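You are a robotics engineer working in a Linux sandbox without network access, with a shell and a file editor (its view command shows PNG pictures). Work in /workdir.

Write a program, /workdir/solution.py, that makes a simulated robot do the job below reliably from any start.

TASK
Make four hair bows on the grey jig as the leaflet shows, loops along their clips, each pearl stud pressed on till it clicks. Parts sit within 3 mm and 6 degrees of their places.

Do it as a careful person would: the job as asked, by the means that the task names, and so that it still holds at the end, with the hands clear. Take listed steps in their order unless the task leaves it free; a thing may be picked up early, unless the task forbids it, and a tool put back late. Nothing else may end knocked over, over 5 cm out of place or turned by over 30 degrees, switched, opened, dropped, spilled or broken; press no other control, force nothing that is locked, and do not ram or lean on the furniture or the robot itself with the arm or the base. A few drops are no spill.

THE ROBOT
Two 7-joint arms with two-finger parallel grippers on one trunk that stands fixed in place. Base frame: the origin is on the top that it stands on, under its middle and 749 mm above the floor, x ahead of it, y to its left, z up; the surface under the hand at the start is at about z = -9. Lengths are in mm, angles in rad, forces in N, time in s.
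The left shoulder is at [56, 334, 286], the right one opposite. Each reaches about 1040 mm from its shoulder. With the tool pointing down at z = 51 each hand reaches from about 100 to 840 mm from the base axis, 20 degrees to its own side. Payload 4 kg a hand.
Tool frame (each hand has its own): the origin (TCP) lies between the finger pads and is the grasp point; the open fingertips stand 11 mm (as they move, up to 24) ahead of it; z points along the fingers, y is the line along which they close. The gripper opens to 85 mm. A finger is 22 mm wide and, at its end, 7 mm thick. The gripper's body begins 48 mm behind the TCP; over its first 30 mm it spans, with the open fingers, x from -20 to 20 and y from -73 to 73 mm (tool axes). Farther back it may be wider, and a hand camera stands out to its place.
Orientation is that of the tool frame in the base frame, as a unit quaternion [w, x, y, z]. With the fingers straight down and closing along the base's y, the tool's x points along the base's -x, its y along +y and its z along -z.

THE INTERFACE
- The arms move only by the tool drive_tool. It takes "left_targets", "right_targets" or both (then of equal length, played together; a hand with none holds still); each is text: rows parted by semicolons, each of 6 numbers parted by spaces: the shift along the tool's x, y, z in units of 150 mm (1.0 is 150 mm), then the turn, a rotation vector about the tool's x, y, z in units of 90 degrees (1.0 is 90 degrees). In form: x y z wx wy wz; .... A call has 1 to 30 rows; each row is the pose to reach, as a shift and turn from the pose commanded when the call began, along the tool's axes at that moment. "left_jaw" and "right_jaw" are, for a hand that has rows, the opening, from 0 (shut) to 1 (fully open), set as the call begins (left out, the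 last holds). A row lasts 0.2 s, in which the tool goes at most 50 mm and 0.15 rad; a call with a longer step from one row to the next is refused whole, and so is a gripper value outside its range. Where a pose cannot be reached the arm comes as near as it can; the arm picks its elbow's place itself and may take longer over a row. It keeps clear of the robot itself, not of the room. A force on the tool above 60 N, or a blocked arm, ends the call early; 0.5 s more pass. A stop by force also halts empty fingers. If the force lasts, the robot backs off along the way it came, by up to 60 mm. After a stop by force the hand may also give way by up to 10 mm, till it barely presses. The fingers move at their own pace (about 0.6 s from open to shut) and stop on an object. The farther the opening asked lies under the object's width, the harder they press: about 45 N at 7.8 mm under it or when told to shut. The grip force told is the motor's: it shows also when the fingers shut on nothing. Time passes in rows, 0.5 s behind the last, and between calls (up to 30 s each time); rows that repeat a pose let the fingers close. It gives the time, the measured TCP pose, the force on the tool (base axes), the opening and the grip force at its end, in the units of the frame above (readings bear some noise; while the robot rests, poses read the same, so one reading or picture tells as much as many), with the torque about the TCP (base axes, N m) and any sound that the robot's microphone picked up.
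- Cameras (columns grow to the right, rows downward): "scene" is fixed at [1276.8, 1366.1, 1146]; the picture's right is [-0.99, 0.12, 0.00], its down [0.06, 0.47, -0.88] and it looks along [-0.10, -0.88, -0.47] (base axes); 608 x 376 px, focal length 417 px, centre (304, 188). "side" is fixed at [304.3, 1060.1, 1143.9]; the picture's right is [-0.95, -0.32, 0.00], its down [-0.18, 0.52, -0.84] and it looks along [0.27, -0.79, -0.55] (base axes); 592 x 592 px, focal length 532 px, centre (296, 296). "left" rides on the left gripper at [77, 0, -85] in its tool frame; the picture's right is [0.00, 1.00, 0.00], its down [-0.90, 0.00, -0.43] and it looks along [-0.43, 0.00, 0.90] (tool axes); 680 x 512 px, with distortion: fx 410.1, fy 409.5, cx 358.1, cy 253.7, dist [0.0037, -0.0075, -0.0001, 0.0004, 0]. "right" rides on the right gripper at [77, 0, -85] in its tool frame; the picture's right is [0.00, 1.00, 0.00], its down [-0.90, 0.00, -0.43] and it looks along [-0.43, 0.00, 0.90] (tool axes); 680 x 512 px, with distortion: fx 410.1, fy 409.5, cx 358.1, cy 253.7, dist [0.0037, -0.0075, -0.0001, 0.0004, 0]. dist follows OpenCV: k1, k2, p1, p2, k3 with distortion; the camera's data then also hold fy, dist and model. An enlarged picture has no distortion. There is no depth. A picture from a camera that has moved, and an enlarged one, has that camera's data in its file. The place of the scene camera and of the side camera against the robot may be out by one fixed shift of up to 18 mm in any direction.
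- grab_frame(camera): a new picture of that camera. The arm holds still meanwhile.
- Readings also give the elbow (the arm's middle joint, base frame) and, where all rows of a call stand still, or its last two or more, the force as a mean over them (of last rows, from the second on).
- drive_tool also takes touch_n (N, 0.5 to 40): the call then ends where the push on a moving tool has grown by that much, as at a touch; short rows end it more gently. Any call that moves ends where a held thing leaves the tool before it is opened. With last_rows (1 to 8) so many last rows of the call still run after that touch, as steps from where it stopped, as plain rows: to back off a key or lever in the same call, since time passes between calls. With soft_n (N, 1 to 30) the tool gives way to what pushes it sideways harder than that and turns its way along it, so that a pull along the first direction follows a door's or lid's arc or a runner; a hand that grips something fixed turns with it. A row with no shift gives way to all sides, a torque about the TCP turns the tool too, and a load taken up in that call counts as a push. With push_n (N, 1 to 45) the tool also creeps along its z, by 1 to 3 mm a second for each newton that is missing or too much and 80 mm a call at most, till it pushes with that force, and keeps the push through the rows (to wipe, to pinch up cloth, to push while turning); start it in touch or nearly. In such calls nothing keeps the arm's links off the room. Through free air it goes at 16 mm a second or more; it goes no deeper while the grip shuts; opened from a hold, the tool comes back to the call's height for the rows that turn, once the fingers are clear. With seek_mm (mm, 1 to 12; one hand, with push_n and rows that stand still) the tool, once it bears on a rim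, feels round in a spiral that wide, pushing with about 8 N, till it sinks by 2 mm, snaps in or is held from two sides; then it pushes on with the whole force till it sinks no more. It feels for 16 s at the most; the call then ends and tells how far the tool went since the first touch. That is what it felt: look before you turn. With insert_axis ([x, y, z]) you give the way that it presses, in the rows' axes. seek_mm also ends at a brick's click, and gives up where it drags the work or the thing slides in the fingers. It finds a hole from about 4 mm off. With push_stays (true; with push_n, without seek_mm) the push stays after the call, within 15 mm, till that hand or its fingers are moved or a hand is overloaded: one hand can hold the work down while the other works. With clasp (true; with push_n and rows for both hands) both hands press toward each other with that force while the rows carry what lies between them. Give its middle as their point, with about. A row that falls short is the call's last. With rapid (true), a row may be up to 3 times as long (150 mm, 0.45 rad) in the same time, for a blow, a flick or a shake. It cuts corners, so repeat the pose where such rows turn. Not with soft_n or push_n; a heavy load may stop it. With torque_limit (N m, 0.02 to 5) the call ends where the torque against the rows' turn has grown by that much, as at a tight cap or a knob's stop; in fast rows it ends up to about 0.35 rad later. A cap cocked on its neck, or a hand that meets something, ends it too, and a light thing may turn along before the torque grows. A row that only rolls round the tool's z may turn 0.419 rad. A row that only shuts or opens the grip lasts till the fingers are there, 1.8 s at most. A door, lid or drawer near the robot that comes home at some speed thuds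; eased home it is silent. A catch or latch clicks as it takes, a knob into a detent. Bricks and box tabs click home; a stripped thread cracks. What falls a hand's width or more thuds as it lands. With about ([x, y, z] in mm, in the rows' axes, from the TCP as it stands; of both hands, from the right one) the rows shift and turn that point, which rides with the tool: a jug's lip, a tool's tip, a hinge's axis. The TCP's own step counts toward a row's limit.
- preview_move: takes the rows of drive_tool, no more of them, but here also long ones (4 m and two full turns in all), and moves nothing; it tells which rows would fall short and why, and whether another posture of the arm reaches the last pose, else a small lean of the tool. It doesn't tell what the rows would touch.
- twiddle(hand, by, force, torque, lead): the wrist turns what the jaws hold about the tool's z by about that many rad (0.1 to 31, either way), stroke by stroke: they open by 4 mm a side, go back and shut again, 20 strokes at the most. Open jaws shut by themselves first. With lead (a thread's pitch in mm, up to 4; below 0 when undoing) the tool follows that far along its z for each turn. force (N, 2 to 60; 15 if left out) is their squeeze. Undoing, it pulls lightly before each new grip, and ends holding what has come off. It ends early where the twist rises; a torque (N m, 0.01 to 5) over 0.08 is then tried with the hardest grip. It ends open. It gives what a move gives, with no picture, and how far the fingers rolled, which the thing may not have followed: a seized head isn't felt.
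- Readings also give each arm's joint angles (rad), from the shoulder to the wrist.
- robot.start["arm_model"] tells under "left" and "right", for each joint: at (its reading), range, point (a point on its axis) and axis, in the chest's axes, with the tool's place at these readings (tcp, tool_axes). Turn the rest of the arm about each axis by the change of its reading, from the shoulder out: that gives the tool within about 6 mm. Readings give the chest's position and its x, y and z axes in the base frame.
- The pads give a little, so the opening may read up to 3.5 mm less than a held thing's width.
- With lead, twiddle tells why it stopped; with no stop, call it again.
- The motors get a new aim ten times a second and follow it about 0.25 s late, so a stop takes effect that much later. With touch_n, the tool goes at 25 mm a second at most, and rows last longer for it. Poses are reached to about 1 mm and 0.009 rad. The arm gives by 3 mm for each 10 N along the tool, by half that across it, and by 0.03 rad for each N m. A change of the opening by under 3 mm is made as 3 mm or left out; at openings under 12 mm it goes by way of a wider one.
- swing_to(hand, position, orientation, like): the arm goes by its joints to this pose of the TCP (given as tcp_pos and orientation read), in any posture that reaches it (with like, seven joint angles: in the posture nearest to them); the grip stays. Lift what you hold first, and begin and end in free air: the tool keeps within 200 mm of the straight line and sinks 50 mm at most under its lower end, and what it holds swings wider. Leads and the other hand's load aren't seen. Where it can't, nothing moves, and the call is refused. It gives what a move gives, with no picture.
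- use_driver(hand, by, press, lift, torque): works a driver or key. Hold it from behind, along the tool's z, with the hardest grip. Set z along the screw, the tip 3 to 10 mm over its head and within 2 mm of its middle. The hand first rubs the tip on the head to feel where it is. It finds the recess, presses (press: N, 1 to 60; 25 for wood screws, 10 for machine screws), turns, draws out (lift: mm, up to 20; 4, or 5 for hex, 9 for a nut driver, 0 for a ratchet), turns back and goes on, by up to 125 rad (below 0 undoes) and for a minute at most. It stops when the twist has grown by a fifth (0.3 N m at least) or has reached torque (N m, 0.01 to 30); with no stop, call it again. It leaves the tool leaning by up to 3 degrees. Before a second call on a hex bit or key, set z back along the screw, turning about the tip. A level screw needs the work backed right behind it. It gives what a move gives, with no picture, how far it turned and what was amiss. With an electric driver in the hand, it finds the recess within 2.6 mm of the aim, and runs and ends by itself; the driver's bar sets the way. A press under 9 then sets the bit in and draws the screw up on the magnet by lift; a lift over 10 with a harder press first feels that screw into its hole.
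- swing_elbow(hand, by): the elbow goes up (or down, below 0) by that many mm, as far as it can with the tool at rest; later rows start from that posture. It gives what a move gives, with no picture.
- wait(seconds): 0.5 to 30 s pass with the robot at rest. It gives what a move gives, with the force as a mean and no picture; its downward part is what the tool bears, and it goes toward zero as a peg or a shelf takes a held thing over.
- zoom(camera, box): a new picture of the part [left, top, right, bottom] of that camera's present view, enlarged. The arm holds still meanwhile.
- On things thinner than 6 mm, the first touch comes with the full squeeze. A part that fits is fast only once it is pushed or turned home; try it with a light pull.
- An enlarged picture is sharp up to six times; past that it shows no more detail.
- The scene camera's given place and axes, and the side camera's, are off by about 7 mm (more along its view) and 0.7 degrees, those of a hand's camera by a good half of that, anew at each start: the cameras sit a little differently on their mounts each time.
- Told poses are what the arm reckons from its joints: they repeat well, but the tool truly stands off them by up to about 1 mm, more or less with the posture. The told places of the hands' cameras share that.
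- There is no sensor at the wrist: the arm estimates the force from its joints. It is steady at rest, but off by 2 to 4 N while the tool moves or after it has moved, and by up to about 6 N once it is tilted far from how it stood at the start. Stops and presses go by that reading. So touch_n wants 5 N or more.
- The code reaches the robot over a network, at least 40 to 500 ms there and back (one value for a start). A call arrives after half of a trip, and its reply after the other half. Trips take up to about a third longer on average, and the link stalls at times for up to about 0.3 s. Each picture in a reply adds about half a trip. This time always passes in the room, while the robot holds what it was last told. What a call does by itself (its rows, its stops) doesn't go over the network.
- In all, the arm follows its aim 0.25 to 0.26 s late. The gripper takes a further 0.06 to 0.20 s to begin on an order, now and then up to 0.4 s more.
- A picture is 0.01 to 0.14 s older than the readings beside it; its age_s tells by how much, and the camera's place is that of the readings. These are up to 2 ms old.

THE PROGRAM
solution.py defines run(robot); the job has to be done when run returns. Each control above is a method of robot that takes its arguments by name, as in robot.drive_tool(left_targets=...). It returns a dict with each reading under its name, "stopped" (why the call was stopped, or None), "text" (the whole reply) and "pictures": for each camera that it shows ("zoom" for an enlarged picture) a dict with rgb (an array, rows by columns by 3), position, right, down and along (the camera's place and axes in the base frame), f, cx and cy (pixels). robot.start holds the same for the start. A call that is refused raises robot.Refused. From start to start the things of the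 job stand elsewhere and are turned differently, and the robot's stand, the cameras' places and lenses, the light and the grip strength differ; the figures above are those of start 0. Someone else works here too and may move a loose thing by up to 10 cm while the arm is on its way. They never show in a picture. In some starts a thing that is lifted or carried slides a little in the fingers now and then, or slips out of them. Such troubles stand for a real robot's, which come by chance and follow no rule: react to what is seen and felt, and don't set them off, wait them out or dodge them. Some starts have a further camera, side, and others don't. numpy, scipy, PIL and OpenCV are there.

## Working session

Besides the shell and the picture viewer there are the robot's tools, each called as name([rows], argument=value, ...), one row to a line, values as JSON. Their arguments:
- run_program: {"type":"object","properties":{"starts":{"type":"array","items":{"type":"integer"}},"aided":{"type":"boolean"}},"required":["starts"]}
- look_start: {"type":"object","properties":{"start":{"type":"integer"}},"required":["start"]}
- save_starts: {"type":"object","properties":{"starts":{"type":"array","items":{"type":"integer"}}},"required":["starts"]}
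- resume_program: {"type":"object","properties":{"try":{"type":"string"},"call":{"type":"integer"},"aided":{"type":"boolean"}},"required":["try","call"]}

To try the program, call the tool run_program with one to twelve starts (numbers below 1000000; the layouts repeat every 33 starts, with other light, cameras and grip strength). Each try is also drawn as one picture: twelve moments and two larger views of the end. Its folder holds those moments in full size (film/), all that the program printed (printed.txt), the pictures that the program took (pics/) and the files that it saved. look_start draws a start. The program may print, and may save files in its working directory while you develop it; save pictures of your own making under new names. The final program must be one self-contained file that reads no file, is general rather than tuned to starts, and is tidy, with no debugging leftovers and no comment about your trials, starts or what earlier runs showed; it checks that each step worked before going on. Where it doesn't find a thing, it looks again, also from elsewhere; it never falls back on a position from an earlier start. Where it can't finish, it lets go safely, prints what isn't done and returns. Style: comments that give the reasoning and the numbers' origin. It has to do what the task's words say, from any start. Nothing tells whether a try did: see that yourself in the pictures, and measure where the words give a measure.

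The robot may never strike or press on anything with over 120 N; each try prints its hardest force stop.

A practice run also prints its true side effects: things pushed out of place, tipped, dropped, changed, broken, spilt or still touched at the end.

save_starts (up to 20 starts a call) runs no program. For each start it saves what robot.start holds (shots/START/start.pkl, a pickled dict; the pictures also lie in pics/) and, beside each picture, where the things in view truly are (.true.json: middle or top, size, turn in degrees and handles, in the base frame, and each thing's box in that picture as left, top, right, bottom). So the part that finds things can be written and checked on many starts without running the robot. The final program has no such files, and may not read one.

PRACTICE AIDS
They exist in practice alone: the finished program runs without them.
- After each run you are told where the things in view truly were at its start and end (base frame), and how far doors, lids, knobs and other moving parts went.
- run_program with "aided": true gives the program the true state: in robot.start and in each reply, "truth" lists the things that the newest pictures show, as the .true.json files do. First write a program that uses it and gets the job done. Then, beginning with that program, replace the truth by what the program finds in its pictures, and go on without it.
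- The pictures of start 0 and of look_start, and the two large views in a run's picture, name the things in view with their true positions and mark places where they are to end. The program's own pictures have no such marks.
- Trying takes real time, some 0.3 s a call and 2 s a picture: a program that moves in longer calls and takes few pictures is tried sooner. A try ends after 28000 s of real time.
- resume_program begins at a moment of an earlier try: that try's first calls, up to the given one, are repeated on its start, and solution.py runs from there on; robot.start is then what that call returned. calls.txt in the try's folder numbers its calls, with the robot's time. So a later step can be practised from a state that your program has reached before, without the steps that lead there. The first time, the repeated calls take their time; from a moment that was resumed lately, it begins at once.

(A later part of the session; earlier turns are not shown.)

```bash
cd /workdir && cat src/d_view.py src/e_arm.py
```

```text
# ----------------------------------------------------------------------------
# Seeing
# ----------------------------------------------------------------------------

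def camera_pose(picture):
    axes = np.c_[picture["right"], picture["down"], picture["along"]]
    return frame(picture["position"], turn_of(axes))


def gradient_products(image):
    """xx, xy and yy of the gradient (grey levels a pixel), as a mean over the colours."""
    gx = cv2.Scharr(image, cv2.CV_32F, 1, 0, scale=1 / 32)
    gy = cv2.Scharr(image, cv2.CV_32F, 0, 1, scale=1 / 32)
    return np.dstack([(a * b).mean(axis=2) for a, b in ((gx, gx), (gx, gy), (gy, gy))])


def steepness(products, nx, ny):
    """The gradient along (nx, ny). One that points over 30 degrees off counts as none."""
    xx, xy, yy = np.moveaxis(products, -1, 0)
    along = xx * nx * nx + 2 * xy * nx * ny + yy * ny * ny
    return np.sqrt(np.maximum(along - 3 * (xx + yy - along), 0))


def sample(image, pixels):
    return cv2.remap(image, pixels.astype(np.float32), None, cv2.INTER_LINEAR,
                     borderMode=cv2.BORDER_REPLICATE)


@dataclass
class Edges:
    """Edge points of a model, and where a picture shows them."""
    index: np.ndarray    # their numbers in the shape
    points: np.ndarray   # their places
    across: np.ndarray   # directions square to the edge and to the line of sight
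    offset: np.ndarray   # how far along these the picture's edge lies
    clarity: np.ndarray  # from 0 (no edge) to 1
    span: np.ndarray     # the length of edge that a point stands for, as seen
    width: np.ndarray    # how far off its edge was expected

    @property
    def weight(self):
        """For least squares. An edge much farther off than expected is some other thing's."""
        return np.sqrt(self.clarity * self.span) / self.width / (1 + (self.offset / (0.6 * self.width)) ** 2)

    def rates(self, centre):
        """How the points move across as they are shifted, and turned about centre."""
        return np.c_[self.across, np.cross(self.points - centre, self.across)]


class View:
    """An enlarged picture of a hand camera."""

    def __init__(self, picture, correction, cover):
        self.rgb = np.asarray(picture["rgb"])
        self.told = camera_pose(picture)
        self.correction = correction  # the arm's own array, so a later calibration counts too
        self.cover = cover            # solids known to be in the way: the fingers and their load
        self.unexplained = np.ones(self.rgb.shape[:2], np.float32)
        self.focal = picture["f"]
        self.centre = np.array([picture["cx"], picture["cy"]]) - 0.5  # told from a pixel's corner

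    @property
    def pose(self):
        return self.told @ self.correction

    @property
    def eye(self):
        return origin(self.pose)

    @cached_property
    def products(self):
        return gradient_products(cv2.GaussianBlur(self.rgb.astype(np.float32), (0, 0), 1.0))

    @cached_property
    def grain(self):
        """The gradient that noise makes; most of any picture is plain surface."""
        return 0.1 + float(np.percentile(self.products[::4, ::4, ::2].sum(axis=2), 35)) ** 0.5

    def project(self, points):
        local = apply(inverse(self.pose), points)
        return self.centre + self.focal * local[..., :2] / np.maximum(local[..., 2:], 1)

    def at_height(self, pixels, z):
        slopes = (np.asarray(pixels, float) - self.centre) / self.focal
        rays = np.insert(slopes, 2, 1, axis=-1) @ self.pose[:3, :3].T
        return self.eye + rays * ((z - self.eye[2]) / np.minimum(rays[..., 2], -0.2))[..., None]

    def shows(self, points):
        pixels = self.project(points)
        inside = ((pixels > 3) & (pixels < np.array(self.rgb.shape[1::-1]) - 4)).all(axis=-1)
        return inside & ~hidden(points, self.eye, self.cover)

    def pixel_size(self, point):
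        return (point - self.eye) @ self.pose[:3, 2] / self.focal

    def colour(self, points):
        return np.median(sample(self.rgb, self.project(points)[None])[0], axis=0)

    def visible(self, shape, pose):
        index = shape.seen_from(apply(inverse(pose), self.eye))
        return index[self.shows(apply(pose, shape.points[index]))]

    def match(self, shape, pose, index, width):
        """Looks to both sides of each edge point for a clear edge within about width."""
        points = apply(pose, shape.points[index])
        across = np.cross(shape.steps[index] @ pose[:3, :3].T, unit(points - self.eye))
        span, across = length(across), unit(across)
        pixel = self.pixel_size(points.mean(axis=0))
        width = np.maximum(max(width, pixel), shape.vague[index])
        step = 0.7 * pixel
        count = int(2.5 * width.max() / step) + 3
        offsets = np.arange(-count, count + 1) * step
        pixels = self.project(points[:, None] + offsets[:, None] * across[:, None])
        normal = unit(pixels[:, -1] - pixels[:, 0])
        profile = steepness(sample(self.products, pixels), normal[:, :1], normal[:, 1:])
        before, here, after = profile[:, :-2], profile[:, 1:-1], profile[:, 2:]
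        peaks = np.where((here > before) & (here >= after), np.maximum(here - 2 * self.grain, 0), 0)
        best = np.argmax(np.sqrt(peaks) * np.exp(-0.5 * (offsets[1:-1] / width[:, None]) ** 2), axis=1)
        before, here, after, peak = (a[np.arange(len(best)), best] for a in (before, here, after, peaks))
        between = 0.5 * (after - before) / np.maximum(2 * here - before - after, 1e-6)
        offset = offsets[1:-1][best] + step * np.clip(between, -0.5, 0.5)
        return Edges(index, points, across, offset, np.tanh(peak / (4 * self.grain)), span, width)

    def explain(self, thing):
        """Keeps the edges of a known thing, and the leaflet's print, out of later searches."""
        shape = thing.kind.shape
        if thing.kind is LEAFLET:
            pixels = self.project(apply(thing.pose, shape.corners)).clip(-9999, 9999)
            cv2.fillConvexPoly(self.unexplained, cv2.convexHull(pixels.astype(np.int32)), 0)
        index = self.visible(shape, thing.pose)
        ends = shape.points[index, None] + shape.steps[index, None] * [[-0.5], [0.5]]
        lines = self.project(apply(thing.pose, ends)).round().astype(np.int32)
        if len(lines):
            cv2.polylines(self.unexplained, list(lines), False, 0, 3)

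    def edge_maps(self, cell):
        """For each of eight directions, where an edge is within about cell / 2 pixels.

        Gives the maps and their scale. Soft shadows drop out with the mean nearby, and
        print and other clutter by their edges in the crossing direction.
        """
        scale = min(1.0, 3 / cell)
        image, unexplained = (cv2.resize(full, None, fx=scale, fy=scale, interpolation=cv2.INTER_AREA)
                              for full in (self.rgb.astype(np.float32), self.unexplained))
        products = gradient_products(cv2.GaussianBlur(image, (0, 0), 0.7))
        maps = []
        for angle in np.arange(8) * np.pi / 8:
            steep = steepness(products, float(np.cos(angle)), float(np.sin(angle)))
            sharp = np.maximum(steep - cv2.blur(steep, (9, 9)) - 2 * self.grain, 0)
            maps.append(cv2.dilate(np.tanh(sharp / 4) * unexplained, np.ones((int(cell * scale) | 1,) * 2)))
        return [cv2.blur(maps[k] - 0.4 * maps[k - 4], (3, 3)) for k in range(8)], scale

    def search(self, shape, poses, reach, step):
        """Shifts each pose all over its level, up to reach.

        Yields (score, pose) for the places where the picture has the shape's edges, the best first.
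        """
        maps, scale = self.edge_maps(step / self.pixel_size(origin(poses[0])))
        count = int(reach / step)
        camera = np.c_[np.eye(3, 2) * self.focal * scale, np.r_[(self.centre + 0.5) * scale - 0.5, 1]]
        camera = camera @ inverse(self.pose)[:3]
        strides = np.eye(3, 2) * step
        scores = np.zeros((len(poses), 2 * count + 1, 2 * count + 1), np.float32)
        for score, pose in zip(scores, poses):
            index = shape.seen_from(apply(inverse(pose), self.eye))
            points = apply(pose, shape.points[index])
            runs = self.project(points + shape.steps[index] @ pose[:3, :3].T) - self.project(points)
            ways = np.round(bearing(runs.T) * 8 / np.pi + 4).astype(int) % 8
            # 64 points stand for the shape; its rarer directions get more than their share.
            along = np.cumsum(length(runs) / np.sqrt(1 + np.bincount(ways, length(runs))[ways]))
            for k in np.searchsorted(along, np.linspace(0, along[-1], 64, endpoint=False)):
                # A point that moves in a plane crosses the picture by a homography.
                warp = camera @ np.r_[np.c_[strides, points[k] - count * strides.sum(axis=1)], [UP]]
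                score += cv2.warpPerspective(maps[ways[k]], warp, score.shape, flags=cv2.WARP_INVERSE_MAP) / 64
        best, which = scores.max(axis=0), scores.argmax(axis=0)
        while best.max() > 0:
            _, score, _, (i, j) = cv2.minMaxLoc(best)
            yield score, moved(poses[which[j, i]], strides @ (i - count, j - count))
            cv2.circle(best, (i, j), 5, 0, -1)


def matches(shape, pose, views, width):
    for view in views:
        index = view.visible(shape, pose)
        if len(index):
            yield view, view.match(shape, pose, index, width)


def least_squares(equations, expected, spread, axes=None):
    """Solves weighted (rates, offsets, weights) together with what is known beforehand."""
    prior = np.diag(1 / np.array(spread, float))
    if axes is not None:
        prior = prior @ np.kron(np.eye(2), axes.T)
    rows = [prior] + [rates * weight[:, None] for rates, _, weight in equations]
    sides = [prior @ expected] + [offset * weight for _, offset, weight in equations]
    return np.linalg.lstsq(np.concatenate(rows), np.concatenate(sides), rcond=None)[0]


def fit(shape, guess, views, spread, width, axes=None):
    """The pose near guess at which the shape's edges lie on those of the pictures.

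    spread tells how far the guess may be off in its three shifts and turns (in the given
    axes, or the base's). Edges are sought within width at first, and then ever closer.
    """
    pose = guess
    for near in np.geomspace(width, 0.25, 10):
        equations = [(edges.rates(origin(pose)), edges.offset, edges.weight / 2)
                     for _, edges in matches(shape, pose, views, near)]
        change = least_squares(equations, difference(guess, pose), spread, axes)
        pose = moved(pose, change[:3], change[3:])
    return pose


def agreement(shape, pose, views, piece=None):
    """The share of the shape's visible edges that the pictures bear out.

    A telling piece, such as the clip's post, can be made to count as much as the whole.
    """
    found, total = np.zeros(2), np.zeros(2)
    for _, edges in matches(shape, pose, views, 0.5):
        spans = np.array([edges.span, edges.span * (piece is None or shape.piece[edges.index] == piece)])
        found += spans @ (edges.clarity * np.exp(-(edges.offset / edges.width) ** 2))
        total += spans.sum(axis=1)
    return np.sqrt(np.prod(found / np.maximum(total, 8.0)))   # less edge than this, in mm, proves little


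def best_fit(shape, guesses, views, spread, width, axes=None, piece=None):
    """Fits from several guesses, as an edge may be taken for its neighbour. Gives (agreement, pose)."""
    poses = [fit(shape, guess, views, spread, width, axes) for guess in guesses]
    return max(((agreement(shape, pose, views, piece), pose) for pose in poses),
               key=lambda entry: entry[0], default=(0.0, None))


def triangulate(shape, poses, views, rises, reach):
    """Seeks a part round the poses in the first view. The other view tells which rise it has."""
    guesses = []
    for _, pose in itertools.islice(views[0].search(shape, poses, reach, 1), 3):
        ray = apply(pose, shape.middle) - views[0].eye
        guesses += [moved(pose, ray * rise / ray[2]) for rise in rises]
    guesses.sort(key=lambda guess: -agreement(shape, guess, views, piece=0))
    return best_fit(shape, poses[:1] + guesses[:5], views, (4, 4, 4, 0.05, 0.05, 0.1), 1.5, piece=0)


def locate(part, views, rises):
    """(agreement, pose) of a part that lies about as thought, on another face, or tipped by up to 50 degrees."""
    kind, shape = part.kind, part.kind.shape
    score, pose = triangulate(shape, [part.pose], views, rises, 12)
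    for tipped in (False, True):
        if score > 0.68:
            break
        if tipped:
            others = [moved(pose, turn=np.radians([a, b, 0]))
                      for a, b in itertools.product(range(-48, 49, 8), repeat=2) if np.hypot(a, b) <= 50]
        else:
            others = [other for rest in rests_of(kind, part.foot) for other in turns_of(kind, rest, 2.5)]
        others = [moved(other, (part.middle - apply(other, shape.middle)) * (1, 1, 0)) for other in others]
        found = triangulate(shape, others, views, rises, 22)
        if found[0] > score + 0.08:   # among so many poses, one always fits a little better
            score, pose = found
    return score, pose


def calibrate(jig, views, correction):
    """Fits the camera's seat on its mount and its focal length (into correction), and the jig.

    The arm errs a little too, so each view has an error of its own. At first that takes up
    all by which the view misses the jig; the fit then moves what is common to the camera.
    """
    guess, told = jig.pose, [view.told for view in views]
    errors = np.zeros(7)
    for view in views:
        guesses = [pose for _, pose in itertools.islice(view.search(JIG.shape, [guess], 21, 3), 3)]
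        _, seen = best_fit(JIG.shape, [guess, *guesses], [view], (9, 9, 9, 0.01, 0.01, 0.03), 5)
        errors = np.r_[errors, difference(guess @ inverse(seen) @ view.told, view.told)]
    # The jig lies flat. The camera is said to be off by some 4 mm and 0.4 degrees.
    spread = np.r_[9, 9, 9, 0.002, 0.002, 0.1, 4, 4, 4, [0.01] * 4, ([0.4] * 3 + [0.0008] * 3) * len(views)]
    for near in np.geomspace(2, 0.25, 12):
        equations = []
        for view, pose, error in zip(views, told, errors[7:].reshape(-1, 2, 3)):
            view.told = moved(pose, *error)
        for view, edges in matches(JIG.shape, jig.pose, views, near):
            points, across = apply(inverse(view.pose), edges.points), edges.across @ view.pose[:3, :3]
            common = np.c_[across, np.cross(points, across), across[:, 2] * points[:, 2]]
            own = np.kron(np.eye(len(views))[views.index(view)], edges.rates(view.eye))
            equations.append((np.c_[edges.rates(origin(jig.pose)), -common, -own],
                              edges.offset, edges.weight * near))
        change = least_squares(equations, np.r_[difference(guess, jig.pose), -errors], spread)
        jig.pose = moved(jig.pose, change[:3], change[3:6])
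        errors += change[6:]
        correction[:] = frame(errors[:3], errors[3:6]) @ np.diag([1, 1, 1 + errors[6], 1])


# ----------------------------------------------------------------------------
# The arm
# ----------------------------------------------------------------------------

OPEN = 85.0
PAD = 11.0   # half a finger's width


def fingertip(opening):
    """How far the tips stand ahead of the TCP: the fingers swing on links of 57 mm."""
    return 24.3 - 57.15 + np.sqrt(57.15 ** 2 - (opening / 2 - 5) ** 2)


def finger_boxes(opening):
    """Opposite corners of one finger's pad, bracket and knuckle, in the tool's axes."""
    y, z = opening / 2, fingertip(opening)
    return np.array([[(-PAD, y, z - 38), (PAD, y + 7.5, z)],
                     [(-7, y + 7, z - 40), (7, y + 13.5, z - 6)],
                     [(-19, y, z - 75), (19, y + 33, z - 39)]])


def hand_boxes(opening, margin):
    """Boxes round the hand, with margin beside the fingers and a larger one round the rest."""
    fingers = finger_boxes(opening) + [[(-margin, 0, 0), (margin, margin, 0)]]
    fingers[:, 0, 1] = -fingers[:, 1, 1]
    wide = 64 + opening / 8
    rest = np.array([[(-20, -wide, -100), (20, wide, fingertip(opening) - 62)],   # links
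                     [(-45, -45, -310), (45, 45, -95)],                           # wrist
                     [(-55, -20, -128), (99, 20, -85)],                           # plug and camera
                     [(35, -46, -170), (80, 46, -138)]])                          # the arm's own camera
    return np.r_[fingers, rest + np.array([[[-1], [1]]]) * (3 + 2 * margin)]


def box_corners(box):
    return np.array(list(itertools.product(*box.T)))


class Arm:
    """One arm with its hand and camera."""

    def __init__(self, robot, side):
        self.robot, self.side = robot, side
        self.clicks = 0
        self.note(robot.start)
        self.jaw = self.opening
        model = robot.start["arm_model"][side]
        joints = np.r_[model["point"], [model["tcp"]]] + robot.start["chest position"]
        self.shoulder = np.r_[joints[0, :2], joints[1, 2]]
        self.links = length(np.diff(joints[1::2], axis=0))   # upper arm, forearm, hand
        self.mirror = np.sign(model["axis"][0][2])           # the arms' rolls count opposite ways
        self.limits = np.array(model["range"], float)
        self.limits[[3, 5], 0] = 0.25, 0.1   # a straight elbow or wrist steers badly
        picture = robot.start["pictures"][side]
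        self.mount = inverse(self.pose) @ camera_pose(picture)
        self.focal, self.centre = picture["f"], np.array([picture["cx"], picture["cy"]])
        self.size = np.array(np.shape(picture["rgb"])[1::-1])
        self.correction = np.eye(4)

    def note(self, reply, aim=None):
        """Takes the readings, and keeps track of the commanded pose from which rows count.

        That pose isn't told, and the joints follow it in steps of about 1 mm at the tool.
        So it is reckoned from the rows, and drawn only gently towards the readings.
        """
        turn = Rotation.from_quat(np.roll(reply[self.side + "_orientation"], -1))
        self.pose = self.aim = frame(reply[self.side + "_tcp_pos"], turn.as_rotvec())
        if aim is not None and not reply["stopped"] and "out of reach" not in reply["text"]:
            off = difference(self.pose, aim)
            if length(off[:3]) < 4:
                self.aim = moved(aim, off[:3] / 5, off[3:] / 5)
        self.joints = np.array(reply[self.side + "_joint angles"])
        self.opening = reply[self.side + "_opening"]
        self.force = np.array(reply[self.side + "_force"])
        self.clicks += len(re.findall(r"^heard.*(snap|click)", reply["text"], re.MULTILINE))

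    def posture(self, tool):
        """The joint angles for a pose with the elbow straight up, and the places of the joints."""
        upper, fore, hand = self.links
        wrist = origin(tool) - hand * tool[:3, 2]
        out = wrist - self.shoulder
        bend = np.arccos(np.clip((out @ out - upper ** 2 - fore ** 2) / (2 * upper * fore), -1, 1))
        dip = np.arccos(unit(out)[2]) - np.arctan2(fore * np.sin(bend), upper + fore * np.cos(bend))
        forearm = Rotation.from_euler("ZY", [bearing(out), dip + bend]).as_matrix()
        roll, pitch, twist = Rotation.from_matrix(forearm.T @ tool[:3, :3]).as_euler("ZYZ")
        angles = np.array([bearing(out), dip, 0, bend, -roll, pitch, wrap(np.pi - twist)])
        angles[::2] *= self.mirror
        elbow = self.shoulder + upper * (np.sin(dip) * towards(bearing(out)) + np.cos(dip) * UP)
        return angles, np.array([self.shoulder, elbow, wrist])

    def rows(self, poses):
        rows, last = [], np.zeros(3)
        for step in inverse(self.aim) @ np.array(poses):
            turn = turn_of(step)
            if length(turn - last) > np.pi:   # past half a turn, it has to count on
                turn -= 2 * np.pi * unit(turn)
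            last = turn
            rows.append(" ".join(f"{n:.5f}" for n in np.r_[origin(step) / 150, turn / (90 * DEG)]))
        return {self.side + "_targets": "; ".join(rows)}

    def can_follow(self, poses):
        """Asks the robot, which also knows where it would meet itself."""
        picked = poses[::-(len(poses) // 30 + 1)][::-1]
        return "fall short" not in self.robot.preview_move(**self.rows(picked))["text"]

    def follow(self, poses, **options):
        """Drives through the poses, a row each. Gives why it stopped early, or None."""
        for first in range(0, len(poses), 20):   # so no call turns by half a turn
            batch = poses[first:first + 20]
            reply = self.robot.drive_tool(**self.rows(batch), **options)
            self.note(reply, batch[-1])
            if reply["stopped"]:
                return reply["stopped"]
        return None

    def swing(self, tool):
        """Goes to the pose by the joints, and ends with the elbow straight up."""
        quaternion = np.roll(Rotation.from_matrix(tool[:3, :3]).as_quat(), 1)
        self.note(self.robot.swing_to(hand=self.side, position=origin(tool).tolist(),
                                      orientation=quaternion.tolist(), like=self.posture(tool)[0].tolist()))

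    def set_jaw(self, opening):
        """Four still rows outlast the fingers' delay (up to 0.6 s) and their stroke."""
        if abs(opening - self.jaw) > 0.5:
            self.jaw = opening
            self.follow([self.aim] * 4, **{self.side + "_jaw": float(np.clip(opening / OPEN, 0, 1))})

    def holds_something(self):
        return self.opening > self.jaw + 1.2

    def feel(self, goal):
        """Goes straight and slowly to the goal, or to a touch of 7 N, clear of the reading's drift.

        A drift or a graze may stop it too, so it goes on for as long as it gets any farther.
        """
        for _ in range(5):
            before = origin(self.pose)
            stopped = self.follow(line_to(goal, self.aim, 3), touch_n=7)
            if stopped and "left the tool" in stopped:
                raise Trouble(stopped)
            if not stopped or length(origin(self.pose) - before) < 1:
                break
        return length(origin(goal) - origin(self.pose))

    def picture(self, point, radius):
        """An enlarged picture of all within radius of the point."""
        local = apply(inverse(self.pose @ self.mount @ self.correction), point)
        scale = self.focal / max(local[2], 1)
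        half = np.clip(radius * scale, self.size[1] / 12, self.size / 2)   # sharp up to six times
        middle = np.clip(self.centre + scale * local[:2], half, self.size - half)
        box = np.r_[middle - half, middle + half].round().astype(int).tolist()
        picture = self.robot.zoom(camera=self.side, box=box)["pictures"]["zoom"]
        self.pose = camera_pose(picture) @ inverse(self.mount)
        fingers = [faces_of(apply(self.pose, box_corners(box) * [1, side, 1]))
                   for box in finger_boxes(self.opening) + [[[-0.7], [0.7]]] for side in (1, -1)]
        return View(picture, self.correction, fingers)
```

```bash
cd /workdir && cat src/f_pilot.py src/g_scout.py
```

```text
# ----------------------------------------------------------------------------
# Moving among the things
# ----------------------------------------------------------------------------

FLYING_HEIGHT = 78.0   # over the table: 12 mm more than a finished bow on the jig
SIGHT = unit(np.array([0, -0.2, 1]))   # above the picture's middle, where no finger is in the way


class Pilot:
    """Takes the hand from place to place, clear of all things that are known."""

    def __init__(self, arm):
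        self.arm = arm
        self.things = []
        self.table = -9.0   # as the task tells it, till the jig is measured
        self.load = None    # the part in the fingers, with its pose in the tool's frame

    def obstacles(self, but=()):
        return np.concatenate([np.empty((0, 3))] + [apply(thing.pose, thing.kind.shape.surface)
                                                    for thing in self.things if thing not in but])

    def boxes(self, margin):
        boxes = hand_boxes(max(self.arm.opening, self.arm.jaw), margin)
        if self.load:
            load = apply(self.load.pose, self.load.kind.shape.corners)
            boxes = np.r_[boxes, [[load.min(axis=0) - (margin, margin, 0), load.max(axis=0) + (margin, margin, 0)]]]
        return boxes

    def lowest(self, tool):
        points = [box_corners(box) for box in hand_boxes(self.arm.opening, 0)]
        if self.load:
            points.append(apply(self.load.pose, self.load.kind.shape.corners))
        return apply(tool, np.concatenate(points))[:, 2].min()

    def lifted(self, tool, height=FLYING_HEIGHT):
        return moved(tool, UP * max(0, self.table + height - self.lowest(tool)))

    def allows(self, tool, boxes, obstacles, ease):
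        """Whether the joints stay ease from their limits, and arm and hand touch nothing."""
        angles, joints = self.arm.posture(tool)
        if (angles < self.arm.limits[:, 0] + ease).any() or (angles > self.arm.limits[:, 1] - ease).any():
            return False
        links = np.linspace(joints[:-1], joints[1:], 12).reshape(-1, 3)
        tall = obstacles[obstacles[:, 2] > links[:, 2].min() - 65]
        if (length(tall[:, None] - links) < 65).any():   # the links are about 46 mm in radius
            return False
        local = apply(inverse(tool), obstacles)
        local = local[((local > boxes[:, 0].min(axis=0)) & (local < boxes[:, 1].max(axis=0))).all(axis=1)]
        return not ((local[:, None] > boxes[:, 0]) & (local[:, None] < boxes[:, 1])).all(axis=2).any()

    def flights(self, goal):
        """Ways to the goal at flying height: the straight one, then curved ones and high ones."""
        start = self.arm.aim
        (heading, lean), (last_heading, last_lean) = heading_and_lean(start), heading_and_lean(goal)
        shift, short = origin(goal) - origin(start), wrap(last_heading - heading)
        aside = towards(bearing(shift) + 90 * DEG)
        for bulge in [k * aside for k in (0, 70, -70, 150, -150)] + [k * UP for k in (120, 280)]:
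            for turn in (short, short - np.copysign(2 * np.pi, short)):
                # A row may go 50 mm and 0.15 rad.
                count = int(max((length(shift) + np.pi * length(bulge)) / 40,
                                (abs(turn) + length(last_lean - lean)) / 0.13)) + 1
                yield [self.lifted(tool_pose(origin(start) + f * shift + np.sin(np.pi * f) * bulge,
                                             heading + f * turn, lean + f * (last_lean - lean)))
                       for f in np.arange(1, count + 1) / count]

    def fly(self, goal, margin=3):
        """Rises and goes to the goal, or over it at flying height. False if there is no way."""
        arm, goal = self.arm, self.lifted(goal)
        obstacles = self.obstacles()
        if not self.allows(goal, self.boxes(margin), obstacles, 0.15):
            return False
        self.rise()
        roomy = self.allows(arm.aim, self.boxes(margin), obstacles, 0)   # it may start in a tight spot
        boxes = self.boxes(margin if roomy else 0)
        for flight in self.flights(goal):
            if not all(self.allows(tool, boxes, obstacles, 0.05) for tool in flight):
                continue
            steps = abs(np.diff([arm.posture(tool)[0] for tool in [arm.aim] + flight], axis=0))
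            if steps.max() > 1:   # a joint would have to pass the end of its range
                continue
            if arm.can_follow(flight) or (self.square(0.15) and arm.can_follow(flight)):
                # The joints stray as the wrist's two rolls work, so the flight is made in legs.
                legs = np.cumsum(steps[:, 4] + steps[:, 6] / 4) // 0.6
                for leg in np.unique(legs):
                    self.drive([flight[k] for k in np.flatnonzero(legs == leg)])
                    self.square(0.5)
                return True
        return False

    def square(self, limit):
        """The arm picks its own posture. If a joint strays from the planned one by the limit, it is set back."""
        arm, tool = self.arm, self.arm.aim
        stray = abs(arm.joints - arm.posture(tool)[0]).max()
        if stray < limit:
            return False
        self.glide(self.lifted(tool, FLYING_HEIGHT + min(25 * stray ** 2, 50)))   # a swing sags by up to 50 mm
        with contextlib.suppress(arm.robot.Refused):
            arm.swing(arm.aim)
        if abs(arm.joints[2]) > 1.1:   # any farther, and the upper arm comes down as low as the leaflet
            self.take_off()
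            raise Trouble("the elbow has swung too far aside")
        self.glide(tool)
        return True

    def take_off(self):
        """Goes higher than the leaflet stands, and there stands the hand upright with its joints mid range."""
        arm = self.arm
        arm.follow(line_to(moved(arm.aim, UP * max(0, 400 - arm.aim[2, 3])), arm.aim, 25))
        out = origin(arm.pose) - arm.shoulder
        place = arm.shoulder * (1, 1, 0) + 470 * towards(bearing(out)) + 400 * UP
        arm.swing(tool_pose(place, bearing(-out)))

    def hover(self, tool):
        """Comes over the pose at flying height, by a tight way if there is no roomy one."""
        return self.fly(tool) or self.fly(tool, margin=0)

    def glide(self, goal):
        """A straight move through free air."""
        if not np.allclose(goal, self.arm.aim, atol=0.002):
            self.drive(line_to(goal, self.arm.aim, 25))

    def rise(self):
        """Goes straight up to flying height."""
        if self.lowest(self.arm.aim) < self.table + FLYING_HEIGHT - 2:
            self.glide(self.lifted(self.arm.aim))

    def drive(self, poses):
        """The last row comes twice, so that the arm is at rest for a picture."""
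        stopped = self.arm.follow(poses + poses[-1:])
        if stopped or length(origin(poses[-1]) - origin(self.arm.pose)) > 12:
            raise Trouble(stopped or "the arm fell short")

    def twist(self, tool):
        """About how far the last joint is from the middle of its range."""
        return wrap(bearing(tool[:, 1]) - bearing(self.arm.shoulder - origin(tool)) - 90 * DEG)

    def gazing(self, point, direction, turn=0.0):
        """How the hand is turned to see the point along a direction.

        With no turn the camera faces the shoulder, which has the last joint mid range.
        """
        heading = bearing(self.arm.shoulder - point) + turn
        sight = (tool_pose(point, heading) @ self.arm.mount)[:3, :3] @ SIGHT
        return tool_pose(point, heading, turn_between(sight, unit(direction)))

    def look(self, point, tool, distance, radius, aside=0.0):
        """A picture of the point, with the hand turned as nearly like tool as it can be."""
        heading, lean = heading_and_lean(tool)
        outward = towards(bearing(point - self.arm.shoulder) - 90 * DEG)
        spot = apply(self.arm.mount, SIGHT * distance) - (0, aside, 0)
        changes = itertools.product((0, 25, -25, 50, -50, 90, -90, 180), (0, 7, 14, 21, 28, 36, -7, -14, -21))
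        for turn, more in sorted(changes, key=lambda change: abs(change[0]) + 3 * abs(change[1])):
            tool = tool_pose(point, heading + turn * DEG, lean + more * DEG * outward) @ frame(-spot)
            if self.fly(tool):
                return self.arm.picture(point, radius)
        raise Trouble(f"the camera can't be brought to look at {point.round()}")


# ----------------------------------------------------------------------------
# Finding the things
# ----------------------------------------------------------------------------

WHOLE = 1000.0   # a radius that takes in the camera's whole view


def colour_distances(these, those):
    """How unlike each of these colours is to each of those. Red and pink make about 0.1."""
    def hues(colours):
        red, green, blue = np.transpose(colours) / (np.sum(colours, axis=1) + 1.0)
        chroma = np.c_[(red - green) * 0.866, (red + green) / 2 - blue]
        return chroma / (length(chroma)[:, None] + 0.1)   # gloss pales a colour but keeps its hue
    return length(hues(these)[:, None] - hues(those)) ** 2


class Scout:
    """Finds the things with the hand camera and keeps the pilot's list of them."""

    def __init__(self, pilot):
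        self.pilot, self.arm = pilot, pilot.arm
        self.jig = self.leaflet = None
        self.surveyed = False
        self.doubts = []   # places where a part seemed to be, and wasn't at a closer look

    def known(self, kind):
        return [thing for thing in self.pilot.things if thing.kind is kind]

    def lacks(self, kind):
        return len(self.known(kind)) < len(NESTS)

    def forget(self, thing):
        if thing in self.pilot.things:
            self.pilot.things.remove(thing)

    def doubt(self, part):
        """A rim or a nest can look like a part. To be found there again, it has to show more clearly."""
        if not part.mounted:
            self.forget(part)
            self.doubts.append(part.middle)

    def renew(self, old, new):
        self.forget(old)
        self.pilot.things.append(new)
        return new

    def cover(self, point, but=None):
        """The solids of the parts near a point."""
        return [solid for thing in self.pilot.things for solid in thing.solids
                if thing.kind in STEPS and thing is not but and length(thing.middle - point) < 130]

    def spot_large(self, kind, view, point, reach, least, height_spread=0.1):
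        """The jig, the leaflet or a board within reach of the point, if the view shows one."""
        step = 5
        found = view.search(kind.shape, turns_of(kind, frame(point), 1.3 * step), reach, step)
        guesses = [guess for score, guess in itertools.islice(found, 5) if score > 0.45]
        spread = (20, 20, height_spread, 0.001, 0.001, 0.1)
        score, pose = best_fit(kind.shape, guesses, [view], spread, step)
        if score > 0.25:   # it may have caught on the wrong side of a rim, 5 mm wide
            guesses = [pose] + [pose @ frame(shift) for shift in ring(5, 0, 8)]
            score, pose = best_fit(kind.shape, guesses, [view], spread, 2)
        print("DBG spot", kind.name, round(score, 2), score and origin(pose))
        return Thing(kind, pose) if score > least else None

    def find_jig(self, turn):
        """Looks down in front of the robot, from higher than the leaflet stands."""
        for x, y in ((450, -30), (450, -230), (400, 170), (620, -100), (280, -30)):
            point = np.array([x, y, self.pilot.table + JIG_HEIGHT])
            view = self.pilot.look(point, self.pilot.gazing(point, -UP, turn * DEG), 490, WHOLE)
            if jig := self.spot_large(JIG, view, point, 250, 0.5, height_spread=12):
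                self.jig = self.renew(self.jig, jig)
                return
        raise Trouble("the jig is nowhere in sight")

    def find_leaflet(self, first_turn):
        """Looks round from above the jig, first towards the shoulder."""
        middle = origin(self.jig.pose) - JIG_HEIGHT * UP
        for turn in first_turn + np.array([0, 30, -30, 70, -70, 120, -120, 180]):
            point = middle + 200 * towards(bearing(self.arm.shoulder - middle) + turn * DEG)
            tool = self.pilot.gazing(point, point - middle - 430 * UP, np.clip(turn, -120, 120) * DEG)
            view = self.pilot.look(point + 100 * UP, tool, 520, WHOLE)
            if found := self.spot_large(PRINT, view, point, 220, 0.5, height_spread=12):
                self.leaflet = self.renew(self.leaflet, Thing(LEAFLET, found.pose))
                return view
        raise Trouble("the leaflet is nowhere in sight")

    def calibrate(self, first_turn):
        """Views of the jig from three sides, at several slants and offsets, fix the camera's errors."""
        middle = origin(self.jig.pose)
        views = []
        for turn, slant, distance, aside in ((80, 15, 320, 40), (80, -12, 270, -40), (0, -18, 270, 0),
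                                             (0, 10, 290, -90), (0, 10, 290, 90), (0, 28, 270, 0),
                                             (-80, -12, 270, 40), (-80, 15, 320, -40)):
            tool = tool_pose(middle, bearing(self.arm.shoulder - middle) + (first_turn + turn) * DEG)
            views.append(self.pilot.look(middle, tool @ frame(turn=(0, slant * DEG, 0)), distance, 125, aside))
        calibrate(self.jig, views, self.arm.correction)
        scores = [agreement(JIG.shape, self.jig.pose, [view]) for view in views]
        print("DBG cal", np.round(scores, 2), origin(self.jig.pose), origin(self.arm.correction))
        if np.median(scores) < 0.45:
            self.arm.correction = np.eye(4)
            raise Trouble("the pictures of the jig don't agree with each other")
        self.pilot.table = origin(self.jig.pose)[2] - JIG_HEIGHT
        return views

    def read_leaflet(self, first_view, jig_views):
        """The colours that the leaflet shows for each nest of the jig, by the kind of loop."""
        leaflet = self.leaflet
        point = np.r_[origin(leaflet.pose)[:2], self.pilot.table]
        leaflet.pose = (self.spot_large(PRINT, first_view, point, 40, 0.5, height_spread=3) or leaflet).pose
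        middle, normal = origin(leaflet.pose @ DRAWING), (leaflet.pose @ SHEET)[:3, 2]
        for turn in (0, 40, -40):
            view = self.pilot.look(middle, self.pilot.gazing(middle, -normal - UP, turn * DEG), 320, 85)
            guesses = [moved(leaflet.pose, shift) for shift in np.r_[[(0, 0, 0)], ring(8, 0, 6)]]
            _, pose = best_fit(PRINT.shape, guesses, [view], (5, 5, 5, 0.005, 0.005, 0.02), 5, piece=0)
            print("DBG read", agreement(PRINT.shape, pose, [view], piece=0), origin(pose) - origin(leaflet.pose))
            if agreement(PRINT.shape, pose, [view], piece=0) > 0.6:
                break
        else:
            raise Trouble("the leaflet's view from above can't be made out")

        def drawn(places):
            return view.colour(apply(pose @ DRAWING, np.concatenate([ring(2, 0, 8) + p for p in places])))

        dots = [np.median([seen.colour(apply(self.jig.pose, ring(3, 0, 8) + dot)) for seen in jig_views
                           if seen.shows(apply(self.jig.pose, ring(6, 0, 8) + dot)).all()], axis=0) for dot in DOTS]
        # The jig lies as it is drawn, or turned by half a turn, which swaps opposite nests.
        unlike = colour_distances(dots, [drawn([dot]) for dot in DOTS])
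        nests = np.roll(NESTS, min((0, 2), key=lambda k: np.trace(np.roll(unlike, k, axis=1))), axis=0)
        print("DBG dots", np.trace(unlike), np.trace(np.roll(unlike, 2, axis=1)))
        # A small loop's wings end 28 mm from the post, and a large one's show beyond them.
        return {kind: [drawn([nest + (out, 0, 0), nest - (out, 0, 0)]) for nest in nests]
                for kind, out in ((LARGE, 34), (SMALL, 19))}

    def stations(self):
        """Spots 200 mm apart, all over the bench beside and in front of the leaflet."""
        middle = origin(self.jig.pose) - BOARD_FLOOR * UP
        spots = []
        for i, j in itertools.product(range(-4, 5), repeat=2):
            spot = middle + self.leaflet.pose[:3, :3] @ (200 * i + 100 * j, 173 * j, 0)
            along, behind, _ = apply(inverse(self.leaflet.pose), spot)
            if (length(spot - middle) < 650 and length((spot - self.arm.shoulder)[:2]) < 900
                    and spot[0] > 50 and behind < (120 if abs(along) > 180 else 0)):
                spots.append(spot)
        return spots

    def overlook(self, spot):
        """Walls may stand near the bench's ends, so the hand keeps towards the jig."""
        slant = 0.45 * (spot - origin(self.jig.pose)) - 440 * UP
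        view = self.pilot.look(spot, self.pilot.gazing(spot, slant), 440, 165)
        view.cover += self.leaflet.solids
        return view

    def survey(self, kinds, near):
        """Looks the bench over, beginning near a point, till four parts of each kind are known."""
        spots = self.stations()
        while spots and any(map(self.lacks, kinds)):
            centres = np.array([thing.middle for thing in self.known(BOARD) + [self.jig]])
            costs = [length(spot - near) + 3 * length(centres - spot).min() for spot in spots]
            near = spots.pop(np.argmin(costs))
            self.scan(near)
        self.surveyed = True

    def scan(self, spot):
        """Brings the list up to date with what lies round a spot."""
        try:
            view = self.overlook(spot)
        except Trouble as trouble:
            print("Skipping a look:", trouble)
            return
        if len(self.known(BOARD)) < 2:
            self.spot_board(self.arm.picture(spot, WHOLE), spot)
        for thing in list(self.pilot.things):
            if thing.kind in STEPS and not thing.mounted and self.is_gone(thing, view):
                print("DBG gone", thing.kind.name, thing.middle)
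                self.forget(thing)
            else:
                view.explain(thing)
        finds = [find for kind in (LARGE, SMALL, STUD, CLIP) for find in self.spot_parts(kind, view, spot)]
        if finds:
            self.confirm(finds)

    def spot_board(self, view, spot):
        for thing in self.pilot.things:
            view.explain(thing)
        board = self.spot_large(BOARD, view, np.r_[spot[:2], self.pilot.table], 170, 0.5)
        if board and all(length(board.middle - other.middle) > 200 for other in self.known(BOARD)):
            if view.shows(apply(board.pose, oblong(125, 125, 0))).sum() >= 3:
                self.pilot.things.append(board)

    def is_gone(self, part, view):
        shape = part.kind.shape
        if not view.shows(apply(part.pose, shape.corners)).all():
            return False
        pose = fit(shape, part.pose, [view], (2, 2, 1, 0.01, 0.01, 0.02), 1.5)
        return agreement(shape, pose, [view]) < 0.25

    def spot_parts(self, kind, view, spot):
        """The new parts that the view seems to show. For one that has gone missing, it looks harder."""
        faces = [turns_of(kind, rest, 2.5) for rest in rests_of(kind, spot - 3 * UP)]
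        usual = sum(faces[:1 if kind in LOOPS else 2], [])
        if not (self.surveyed and self.lacks(kind)):
            return list(self.candidates(kind, view, usual, 220, 0.02))
        # It may have fallen onto the jig or a bow, and stand on edge or lean there.
        rises = (0, 14, 30, 45) if length(spot - self.jig.middle) < 200 else (0,)
        level = [moved(pose, rise * UP) for pose in sum(faces, []) for rise in rises]
        finds = list(self.candidates(kind, view, level, 220, 0.02))
        if all(score < 0.7 for score, _, _ in finds):
            if kind in LOOPS:   # its edges may lie over those of the bow beneath
                view = self.arm.picture(spot, 165)
                for thing in self.pilot.things:
                    if thing.kind is kind or not thing.mounted:
                        view.explain(thing)
            tips = np.r_[ring(20 * DEG, 0, 6), ring(40 * DEG, 0, 8)]
            tipped = [moved(pose, (rise + 5) * UP, tip) for pose in usual for rise in rises for tip in tips]
            finds += self.candidates(kind, view, tipped, 130, 0.1)
        return finds

    def candidates(self, kind, view, poses, reach, tilt):
        """Yields (agreement, part, enlarged picture) for parts that lie about like one of the poses."""
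        shape, spread = kind.shape, (5, 5, 6, tilt, tilt, 0.1)
        for score, guess in itertools.islice(view.search(shape, poses, reach, 2), 8):
            if score < 0.42:
                break
            part = Thing(kind, fit(shape, guess, [view], spread, 2))
            if agreement(shape, part.pose, [view]) < 0.33:
                continue
            close = self.arm.picture(part.middle, shape.radius + 8)
            part.pose = fit(shape, part.pose, [close], spread, 1.5)
            print("DBG cand", kind.name, reach, part.middle.round(), round(tilt_of(part.pose) / DEG), np.round([score, agreement(shape, part.pose, [view]), agreement(shape, part.pose, [close]), agreement(shape, part.pose, [close], piece=0)], 2), T(part))
            score = agreement(shape, part.pose, [close])
            if score > 0.4:
                yield score, part, close
            if score > 0.7:
                view.explain(part)

    def confirm(self, finds):
        """A second view tells true parts, and their heights, from marks on the floor or a wall."""
        if not any(self.pilot.fly(self.arm.aim @ frame((0, aside, 0))) for aside in (70, -70)):
            return
        rated = []
        for _, part, first in finds:
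            shape = part.kind.shape
            views = [first, self.arm.picture(part.middle, shape.radius + 12)]
            _, part.pose = locate(part, views, np.arange(0, 60, 6) - self.height_of(part))
            if part.kind in LOOPS:
                # The wings are open at their edges, so of a loop on edge only the hub tells.
                places = oblong(0.6 * shape.radius, 4, 10) if tilt_of(part.pose) < 1 else ring(2, 5, 4)
                part.colour = first.colour(apply(part.pose, np.concatenate([places + p for p in ring(2, 0, 8)])))
            slack = (1, 1, 1, 0.002, 0.002, 0.002)   # from so far, the two views may differ by a millimetre
            rated.append((min(best_fit(shape, [part.pose], [view], slack, 1.5, piece=0)[0] for view in views), part))
            print("DBG conf", part.kind.name, part.middle.round(), np.round([origin(part.pose)[2] - self.pilot.table, rated[-1][0]], 2), T(part))
        for score, part in sorted(rated, key=lambda entry: -entry[0]):
            doubts = sum(length(place - part.middle) < 20 for place in self.doubts)
            if score > min(0.48 + 0.07 * doubts, 0.68) and self.can_be_there(part):
                self.pilot.things.append(part)
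                print("DBG new", part.kind.name, part.middle.round())

    def height_of(self, part):
        return part.foot[2] - self.pilot.table

    def can_be_there(self, part):
        """A part lies clear of the robot's trunk, on something, and not within another part."""
        highest = JIG_HEIGHT + POST_HEIGHT if length(part.middle - self.jig.middle) < 170 else BOARD_FLOOR + 12
        others = [thing for thing in self.pilot.things   # on a post, unlike parts come nearer
                  if thing.kind is part.kind or (thing.kind in STEPS and not thing.mounted)]
        return (length(part.middle[:2]) > 100 and -5 < self.height_of(part) < highest
                and all(length(part.middle - other.middle) > 13 for other in others))

    def measure(self, part, tool):
        """Fits the part to two close views, taken with the hand turned like tool.

        Unless they plainly show it upright, two more are taken across the first ones.
        """
        shape, views = part.kind.shape, []
        twist = self.pilot.twist(tool)
        across = self.pilot.gazing(part.middle, -UP, twist - np.copysign(90 * DEG, twist))
        for stance, margin in ((tool, 12), (across, 24)):
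            for aside in (35, -35):
                views.insert(0, self.pilot.look(part.middle, stance, 190, shape.radius + margin, aside))
                views[0].cover += self.cover(part.middle, but=part)
            score, pose = locate(part, views, range(-12, 13, 3))
            if score > 0.65 and tilt_of(pose) < 0.1:
                break
        print("DBG measure", part.kind.name, len(views), origin(pose), np.round([origin(pose)[2] - self.pilot.table, tilt_of(pose) / DEG, score], 2), T(Thing(part.kind, pose)))
        # The views tell its height to a millimetre or so. What it lies flat on tells it better.
        flat = best_fit(shape, self.rests_near(part.kind, pose), views, (2, 2, 0.01, 1e-4, 1e-4, 0.05), 1, piece=0)
        if flat[0] > max(score - 0.15, 0.45):
            score, pose = flat
            print("DBG flat", round(score, 2), T(Thing(part.kind, pose)))
        if score > 0.45:
            part.pose = pose
        return score > 0.45

    def rests_near(self, kind, pose):
        """Yields the pose laid flat on the bench, a board or the jig, if it is nearly so."""
        for level in (0, BOARD_FLOOR, JIG_HEIGHT):
            for rest in rests_of(kind, (self.pilot.table + level) * UP):
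                axis = 0 if tilt_of(rest) < 0.5 else 2
                rest = moved(rest, turn=UP * (bearing(pose[:, axis]) - bearing(rest[:, axis])))
                shift = apply(pose, kind.shape.middle) - apply(rest, kind.shape.middle)
                if abs(shift[2]) < 3 and np.allclose(abs(pose[2, :3]), abs(rest[2, :3]), atol=0.1):
                    yield moved(rest, shift * (1, 1, 0))
```

```bash
cd /workdir && cat src/h_plan.py
```

```text
# ----------------------------------------------------------------------------
# Planning grips
# ----------------------------------------------------------------------------

def grips_of(part, drop):
    """Yields (tool, width, hold) that pinch the part's round middle; hold is small near the pads' edges.

    The hand may lean about the line along which it closes, which does not disturb the part.
    That gives it reach, and lets it stand up a part that lies on its side. With drop, the
    fingertips may reach that much farther down the part, which then can't be set right down.
    """
    kind, up = part.kind, part.pose[2, :3]
    floor, pinch = kind.grip
    ground = (kind.shape.corners @ up).min() + 1.8
    if kind in LOOPS:   # the pads only just fit into the waist between the wings
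        headings, pitches, offsets = np.radians([0, 180]), range(-12, 13, 6), (0,)
    else:
        headings = np.radians(range(0, 360, 15)) + (bearing(up) if up[2] < 0.98 else 0)
        pitches, offsets = range(-132, 133, 6), (0, 3.5, -3.5, 7, -7)
    depths = np.arange(15, 1.9, -0.25)   # of the fingertips beyond the pinch
    for heading, pitch in itertools.product(headings, pitches):
        tool = tool_pose(pinch * UP, heading) @ frame(turn=(0, pitch * DEG, 0))
        # The tips have to clear what the part lies on now, and what it will sit on.
        x, y, z = (np.array([UP, up]) @ tool[:3, :3]).T
        room = (pinch - floor + drop, pinch * up[2] - ground) - PAD * abs(x) - 18 * abs(y)
        for offset in offsets if z[1] < -0.45 else ():
            # The deepest grip is the best, but beside a rim or a nest's wall the tips must stay higher.
            for depth in depths[(room + offset * x + depths[:, None] * z >= 0).all(axis=1)][:19:9]:
                grip = tool @ frame((offset, 0, depth - fingertip(kind.width)))
                yield part.pose @ grip, kind.width, depth * (PAD - abs(offset))


def rough_grips_of(part, shoulder):
    """Yields grips that take the part anywhere and any way round, the hand leaning for reach or room.

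    The part shifts as the pads close on it, so they only serve to bring it to a better spot.
    """
    shape, outward = part.kind.shape, towards(bearing(part.middle - shoulder) - 90 * DEG)
    for along, heading, lean in itertools.product((0, 0.7, -0.7, 0.95, -0.95), range(0, 360, 30), range(-18, 28, 3)):
        tool = tool_pose(part.middle + along * shape.radius * part.pose[:3, 0],
                         bearing(part.pose[:, 0]) + heading * DEG, lean * DEG * outward)
        points = apply(inverse(tool) @ part.pose, shape.surface)
        _, y, z = points[abs(points[:, 0]) < PAD].T
        width, tool = np.ptp(y), tool @ frame((0, (y.min() + y.max()) / 2, 0))
        pinch = max(z[y < y.min() + 3].min(), z[y > y.max() - 3].min())
        room = tool[2, 3] - part.foot[2] - 1.5 - abs(tool[2, :2]) @ (PAD, width / 2 + 10.5)
        for tips in np.arange(room / -tool[2, 2], pinch + 2, -2.25)[:3]:
            hold = (tips - pinch) * PAD * (1 - abs(along)) * (0.03 if heading % 90 else 1)
            yield tool @ frame((0, 0, tips - fingertip(width - 3))), width, hold


@dataclass
class Goal:
    """Where a part is to go: any of the poses, on top of the parts below."""
    poses: list
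    below: list = ()
    drop: float = 0.0     # how far the poses are above where it will come to rest
    rough: bool = False   # whether it only has to get about there


class Planner:
    """Chooses how a part is gripped, so that the arm can both take it and put it down."""

    def __init__(self, pilot):
        self.pilot, self.arm = pilot, pilot.arm
        self.used = []   # (tool, opening) of grips so far: if a part still lies there, its grip failed

    def strain(self, tool):
        """Small for an upright hand with its last joint mid range."""
        return 1 + tool[2, 2] + 0.003 * self.pilot.twist(tool) ** 2

    def is_open_to(self, tool, boxes, obstacles, ease):
        """Whether the hand can come straight down to the pose from flying height."""
        rise = origin(self.pilot.lifted(tool, FLYING_HEIGHT + 18)) - origin(tool)
        return (self.pilot.lowest(tool) > self.pilot.table - 3
                and all(self.pilot.allows(moved(tool, f * rise), boxes, obstacles, ease) for f in (0, 1, 0.3)))

    def obstacles_round(self, part, but):
        """Leaves out what the part lies on, which its grips reckon with."""
        obstacles = self.pilot.obstacles(but)
        return obstacles[obstacles[:, 2] > part.foot[2] + 2.5] + UP

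    def setting(self, part, held, width, goal):
        """The best pose of the tool that brings the part, so held, to the goal; or None."""
        boxes = hand_boxes(max(width, part.kind.width) + 9, 2)
        obstacles = self.obstacles_round(Thing(part.kind, goal.poses[0]), [part, *goal.below])
        tools = sorted((pose @ inverse(held) for pose in goal.poses), key=self.strain)
        return next((tool for tool in tools if self.is_open_to(tool, boxes, obstacles, 0.3)), None)

    def grasps(self, part, goal):
        """Yields (tool, width, opening) that suit both the part and the goal."""
        for tool, width, opening in itertools.islice(self.takes(part, goal), 600):
            if self.setting(part, inverse(tool) @ part.pose, width, goal) is not None:
                yield tool, width, opening

    def takes(self, part, goal):
        """Yields the grips for which there is room where the part lies; roomy, upright, firm ones first."""
        # Only a part that is threaded on a post may be gripped round it.
        round_it = [other for other in self.pilot.things
                    if other.mounted and length((other.middle - part.middle)[:2]) < 3]
        obstacles = self.obstacles_round(part, [part, *round_it])
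        carry, options = goal.poses[0] @ inverse(part.pose), []
        for tool, width, hold in rough_grips_of(part, self.arm.shoulder) if goal.rough else grips_of(part, goal.drop):
            upright = -(carry @ tool)[2, 2]
            cost = self.strain(tool) + 1 - upright + 1 / hold
            # To less than 12 mm the fingers would go by way of a wider opening.
            for extra, gap, margin in ((0, 4.5, 3), (0.1, 3, 1), (0.5, 1.5, 0)) if upright > 0.45 else ():
                opening = max(width + 2 * gap, 12.5)
                failures = sum(wide == opening and length(difference(tool, other) * (1, 1, 1, 30, 30, 30)) < 12
                               for other, wide in self.used)
                options.append((cost + extra + 0.3 * failures, tool, width, opening, margin))
        for _, tool, width, opening, margin in sorted(options, key=lambda option: option[0]):
            if (opening <= OPEN and self.is_open_to(tool, hand_boxes(opening, margin), obstacles, 0.22)
                    and self.setting(part, inverse(tool) @ part.pose, width, goal) is not None):
                yield tool, width, opening

    def free_spots(self, part):
        """Six roomy spots nearby and in easy reach: on the jig, on the boards and on the bench between them."""
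        tops = [thing for thing in self.pilot.things if thing.kind in (JIG, BOARD)]
        grid = np.array(list(itertools.product(range(-480, 481, 40), range(-480, 481, 40), [0])))
        outline = faces_of(np.concatenate([apply(top.pose, top.kind.shape.corners)[:, :2] for top in tops]))
        spots = []
        for top in tops:
            if top.kind is JIG:
                bench = origin(top.pose) - JIG_HEIGHT * UP + grid
                spots += [origin(top.pose), *bench[(bench[:, :2] @ outline.T[:2] + outline.T[2] < -30).all(axis=1)]]
            else:
                spots += [*apply(top.pose, grid[abs(grid).max(axis=1) <= 80] + BOARD_FLOOR * UP)]
        obstacles = self.pilot.obstacles([part])
        spots = [spot for spot in spots if length((spot - self.arm.shoulder)[:2]) < 0.93 * self.arm.links[:2].sum()]
        room = np.array([length((obstacles[obstacles[:, 2] > spot[2] + 2] - spot)[:, :2]).min() for spot in spots])
        room = np.minimum(room - part.kind.shape.radius, 20)
        return [spots[k] for k in np.argsort(length(spots - part.middle) / 50 - room)[:6] if room[k] > 4]

    def stopover(self, part, goal):
        """Where to set down a part that can't be taken to the goal as it lies.

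        It is stood up on a free spot, or else laid there so turned that it can be stood up next.
        If it is hemmed in or too far out for that, a rough grip brings it there.
        """
        kind = part.kind
        spots = [spot for spot in self.free_spots(part) if any(self.grasps(Thing(kind, frame(spot)), goal))]

        def stands(spot):
            # The pads are longer than a stud: stood up from its side, it is let go a little early.
            return [Goal(likes_of(kind, frame(spot + drop * UP)), drop=drop)
                    for drop in ((0, 5, 9) if kind is STUD else (0,))]

        anywhere = Goal([frame()], drop=9 if kind is STUD else 0)
        for spot in spots if any(self.takes(part, anywhere)) else ():
            for stop in stands(spot):
                if any(self.grasps(part, stop)):
                    return stop
        # A loop on edge or a stud on its pearl is let go aslant, a finger's thickness high, to topple back.
        topples = tilt_of(part.pose) > (60 if kind in LOOPS else 105) * DEG
        tipped = moved(part.pose, turn=35 * DEG * unit(turn_between(part.pose[:3, 2], UP)))
        ways = [rough for rough in (False, True) if any(self.takes(part, Goal([part.pose], rough=rough)))]
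        for rough, spot, turn in itertools.product(ways, spots, (0, 45, -45, 90, -90, 135, -135, 180)):
            laid = Thing(kind, moved(tipped if rough and topples else part.pose, turn=turn * DEG * UP))
            laid.pose = moved(laid.pose, spot - laid.foot + (7 * UP if rough and topples else 0))
            stop = Goal([laid.pose], rough=rough)
            if any(self.grasps(part, stop)) and (rough or any(self.grasps(laid, stands(spot)[-1]))):
                return stop
        raise Trouble("the fingers can't get at it")
```

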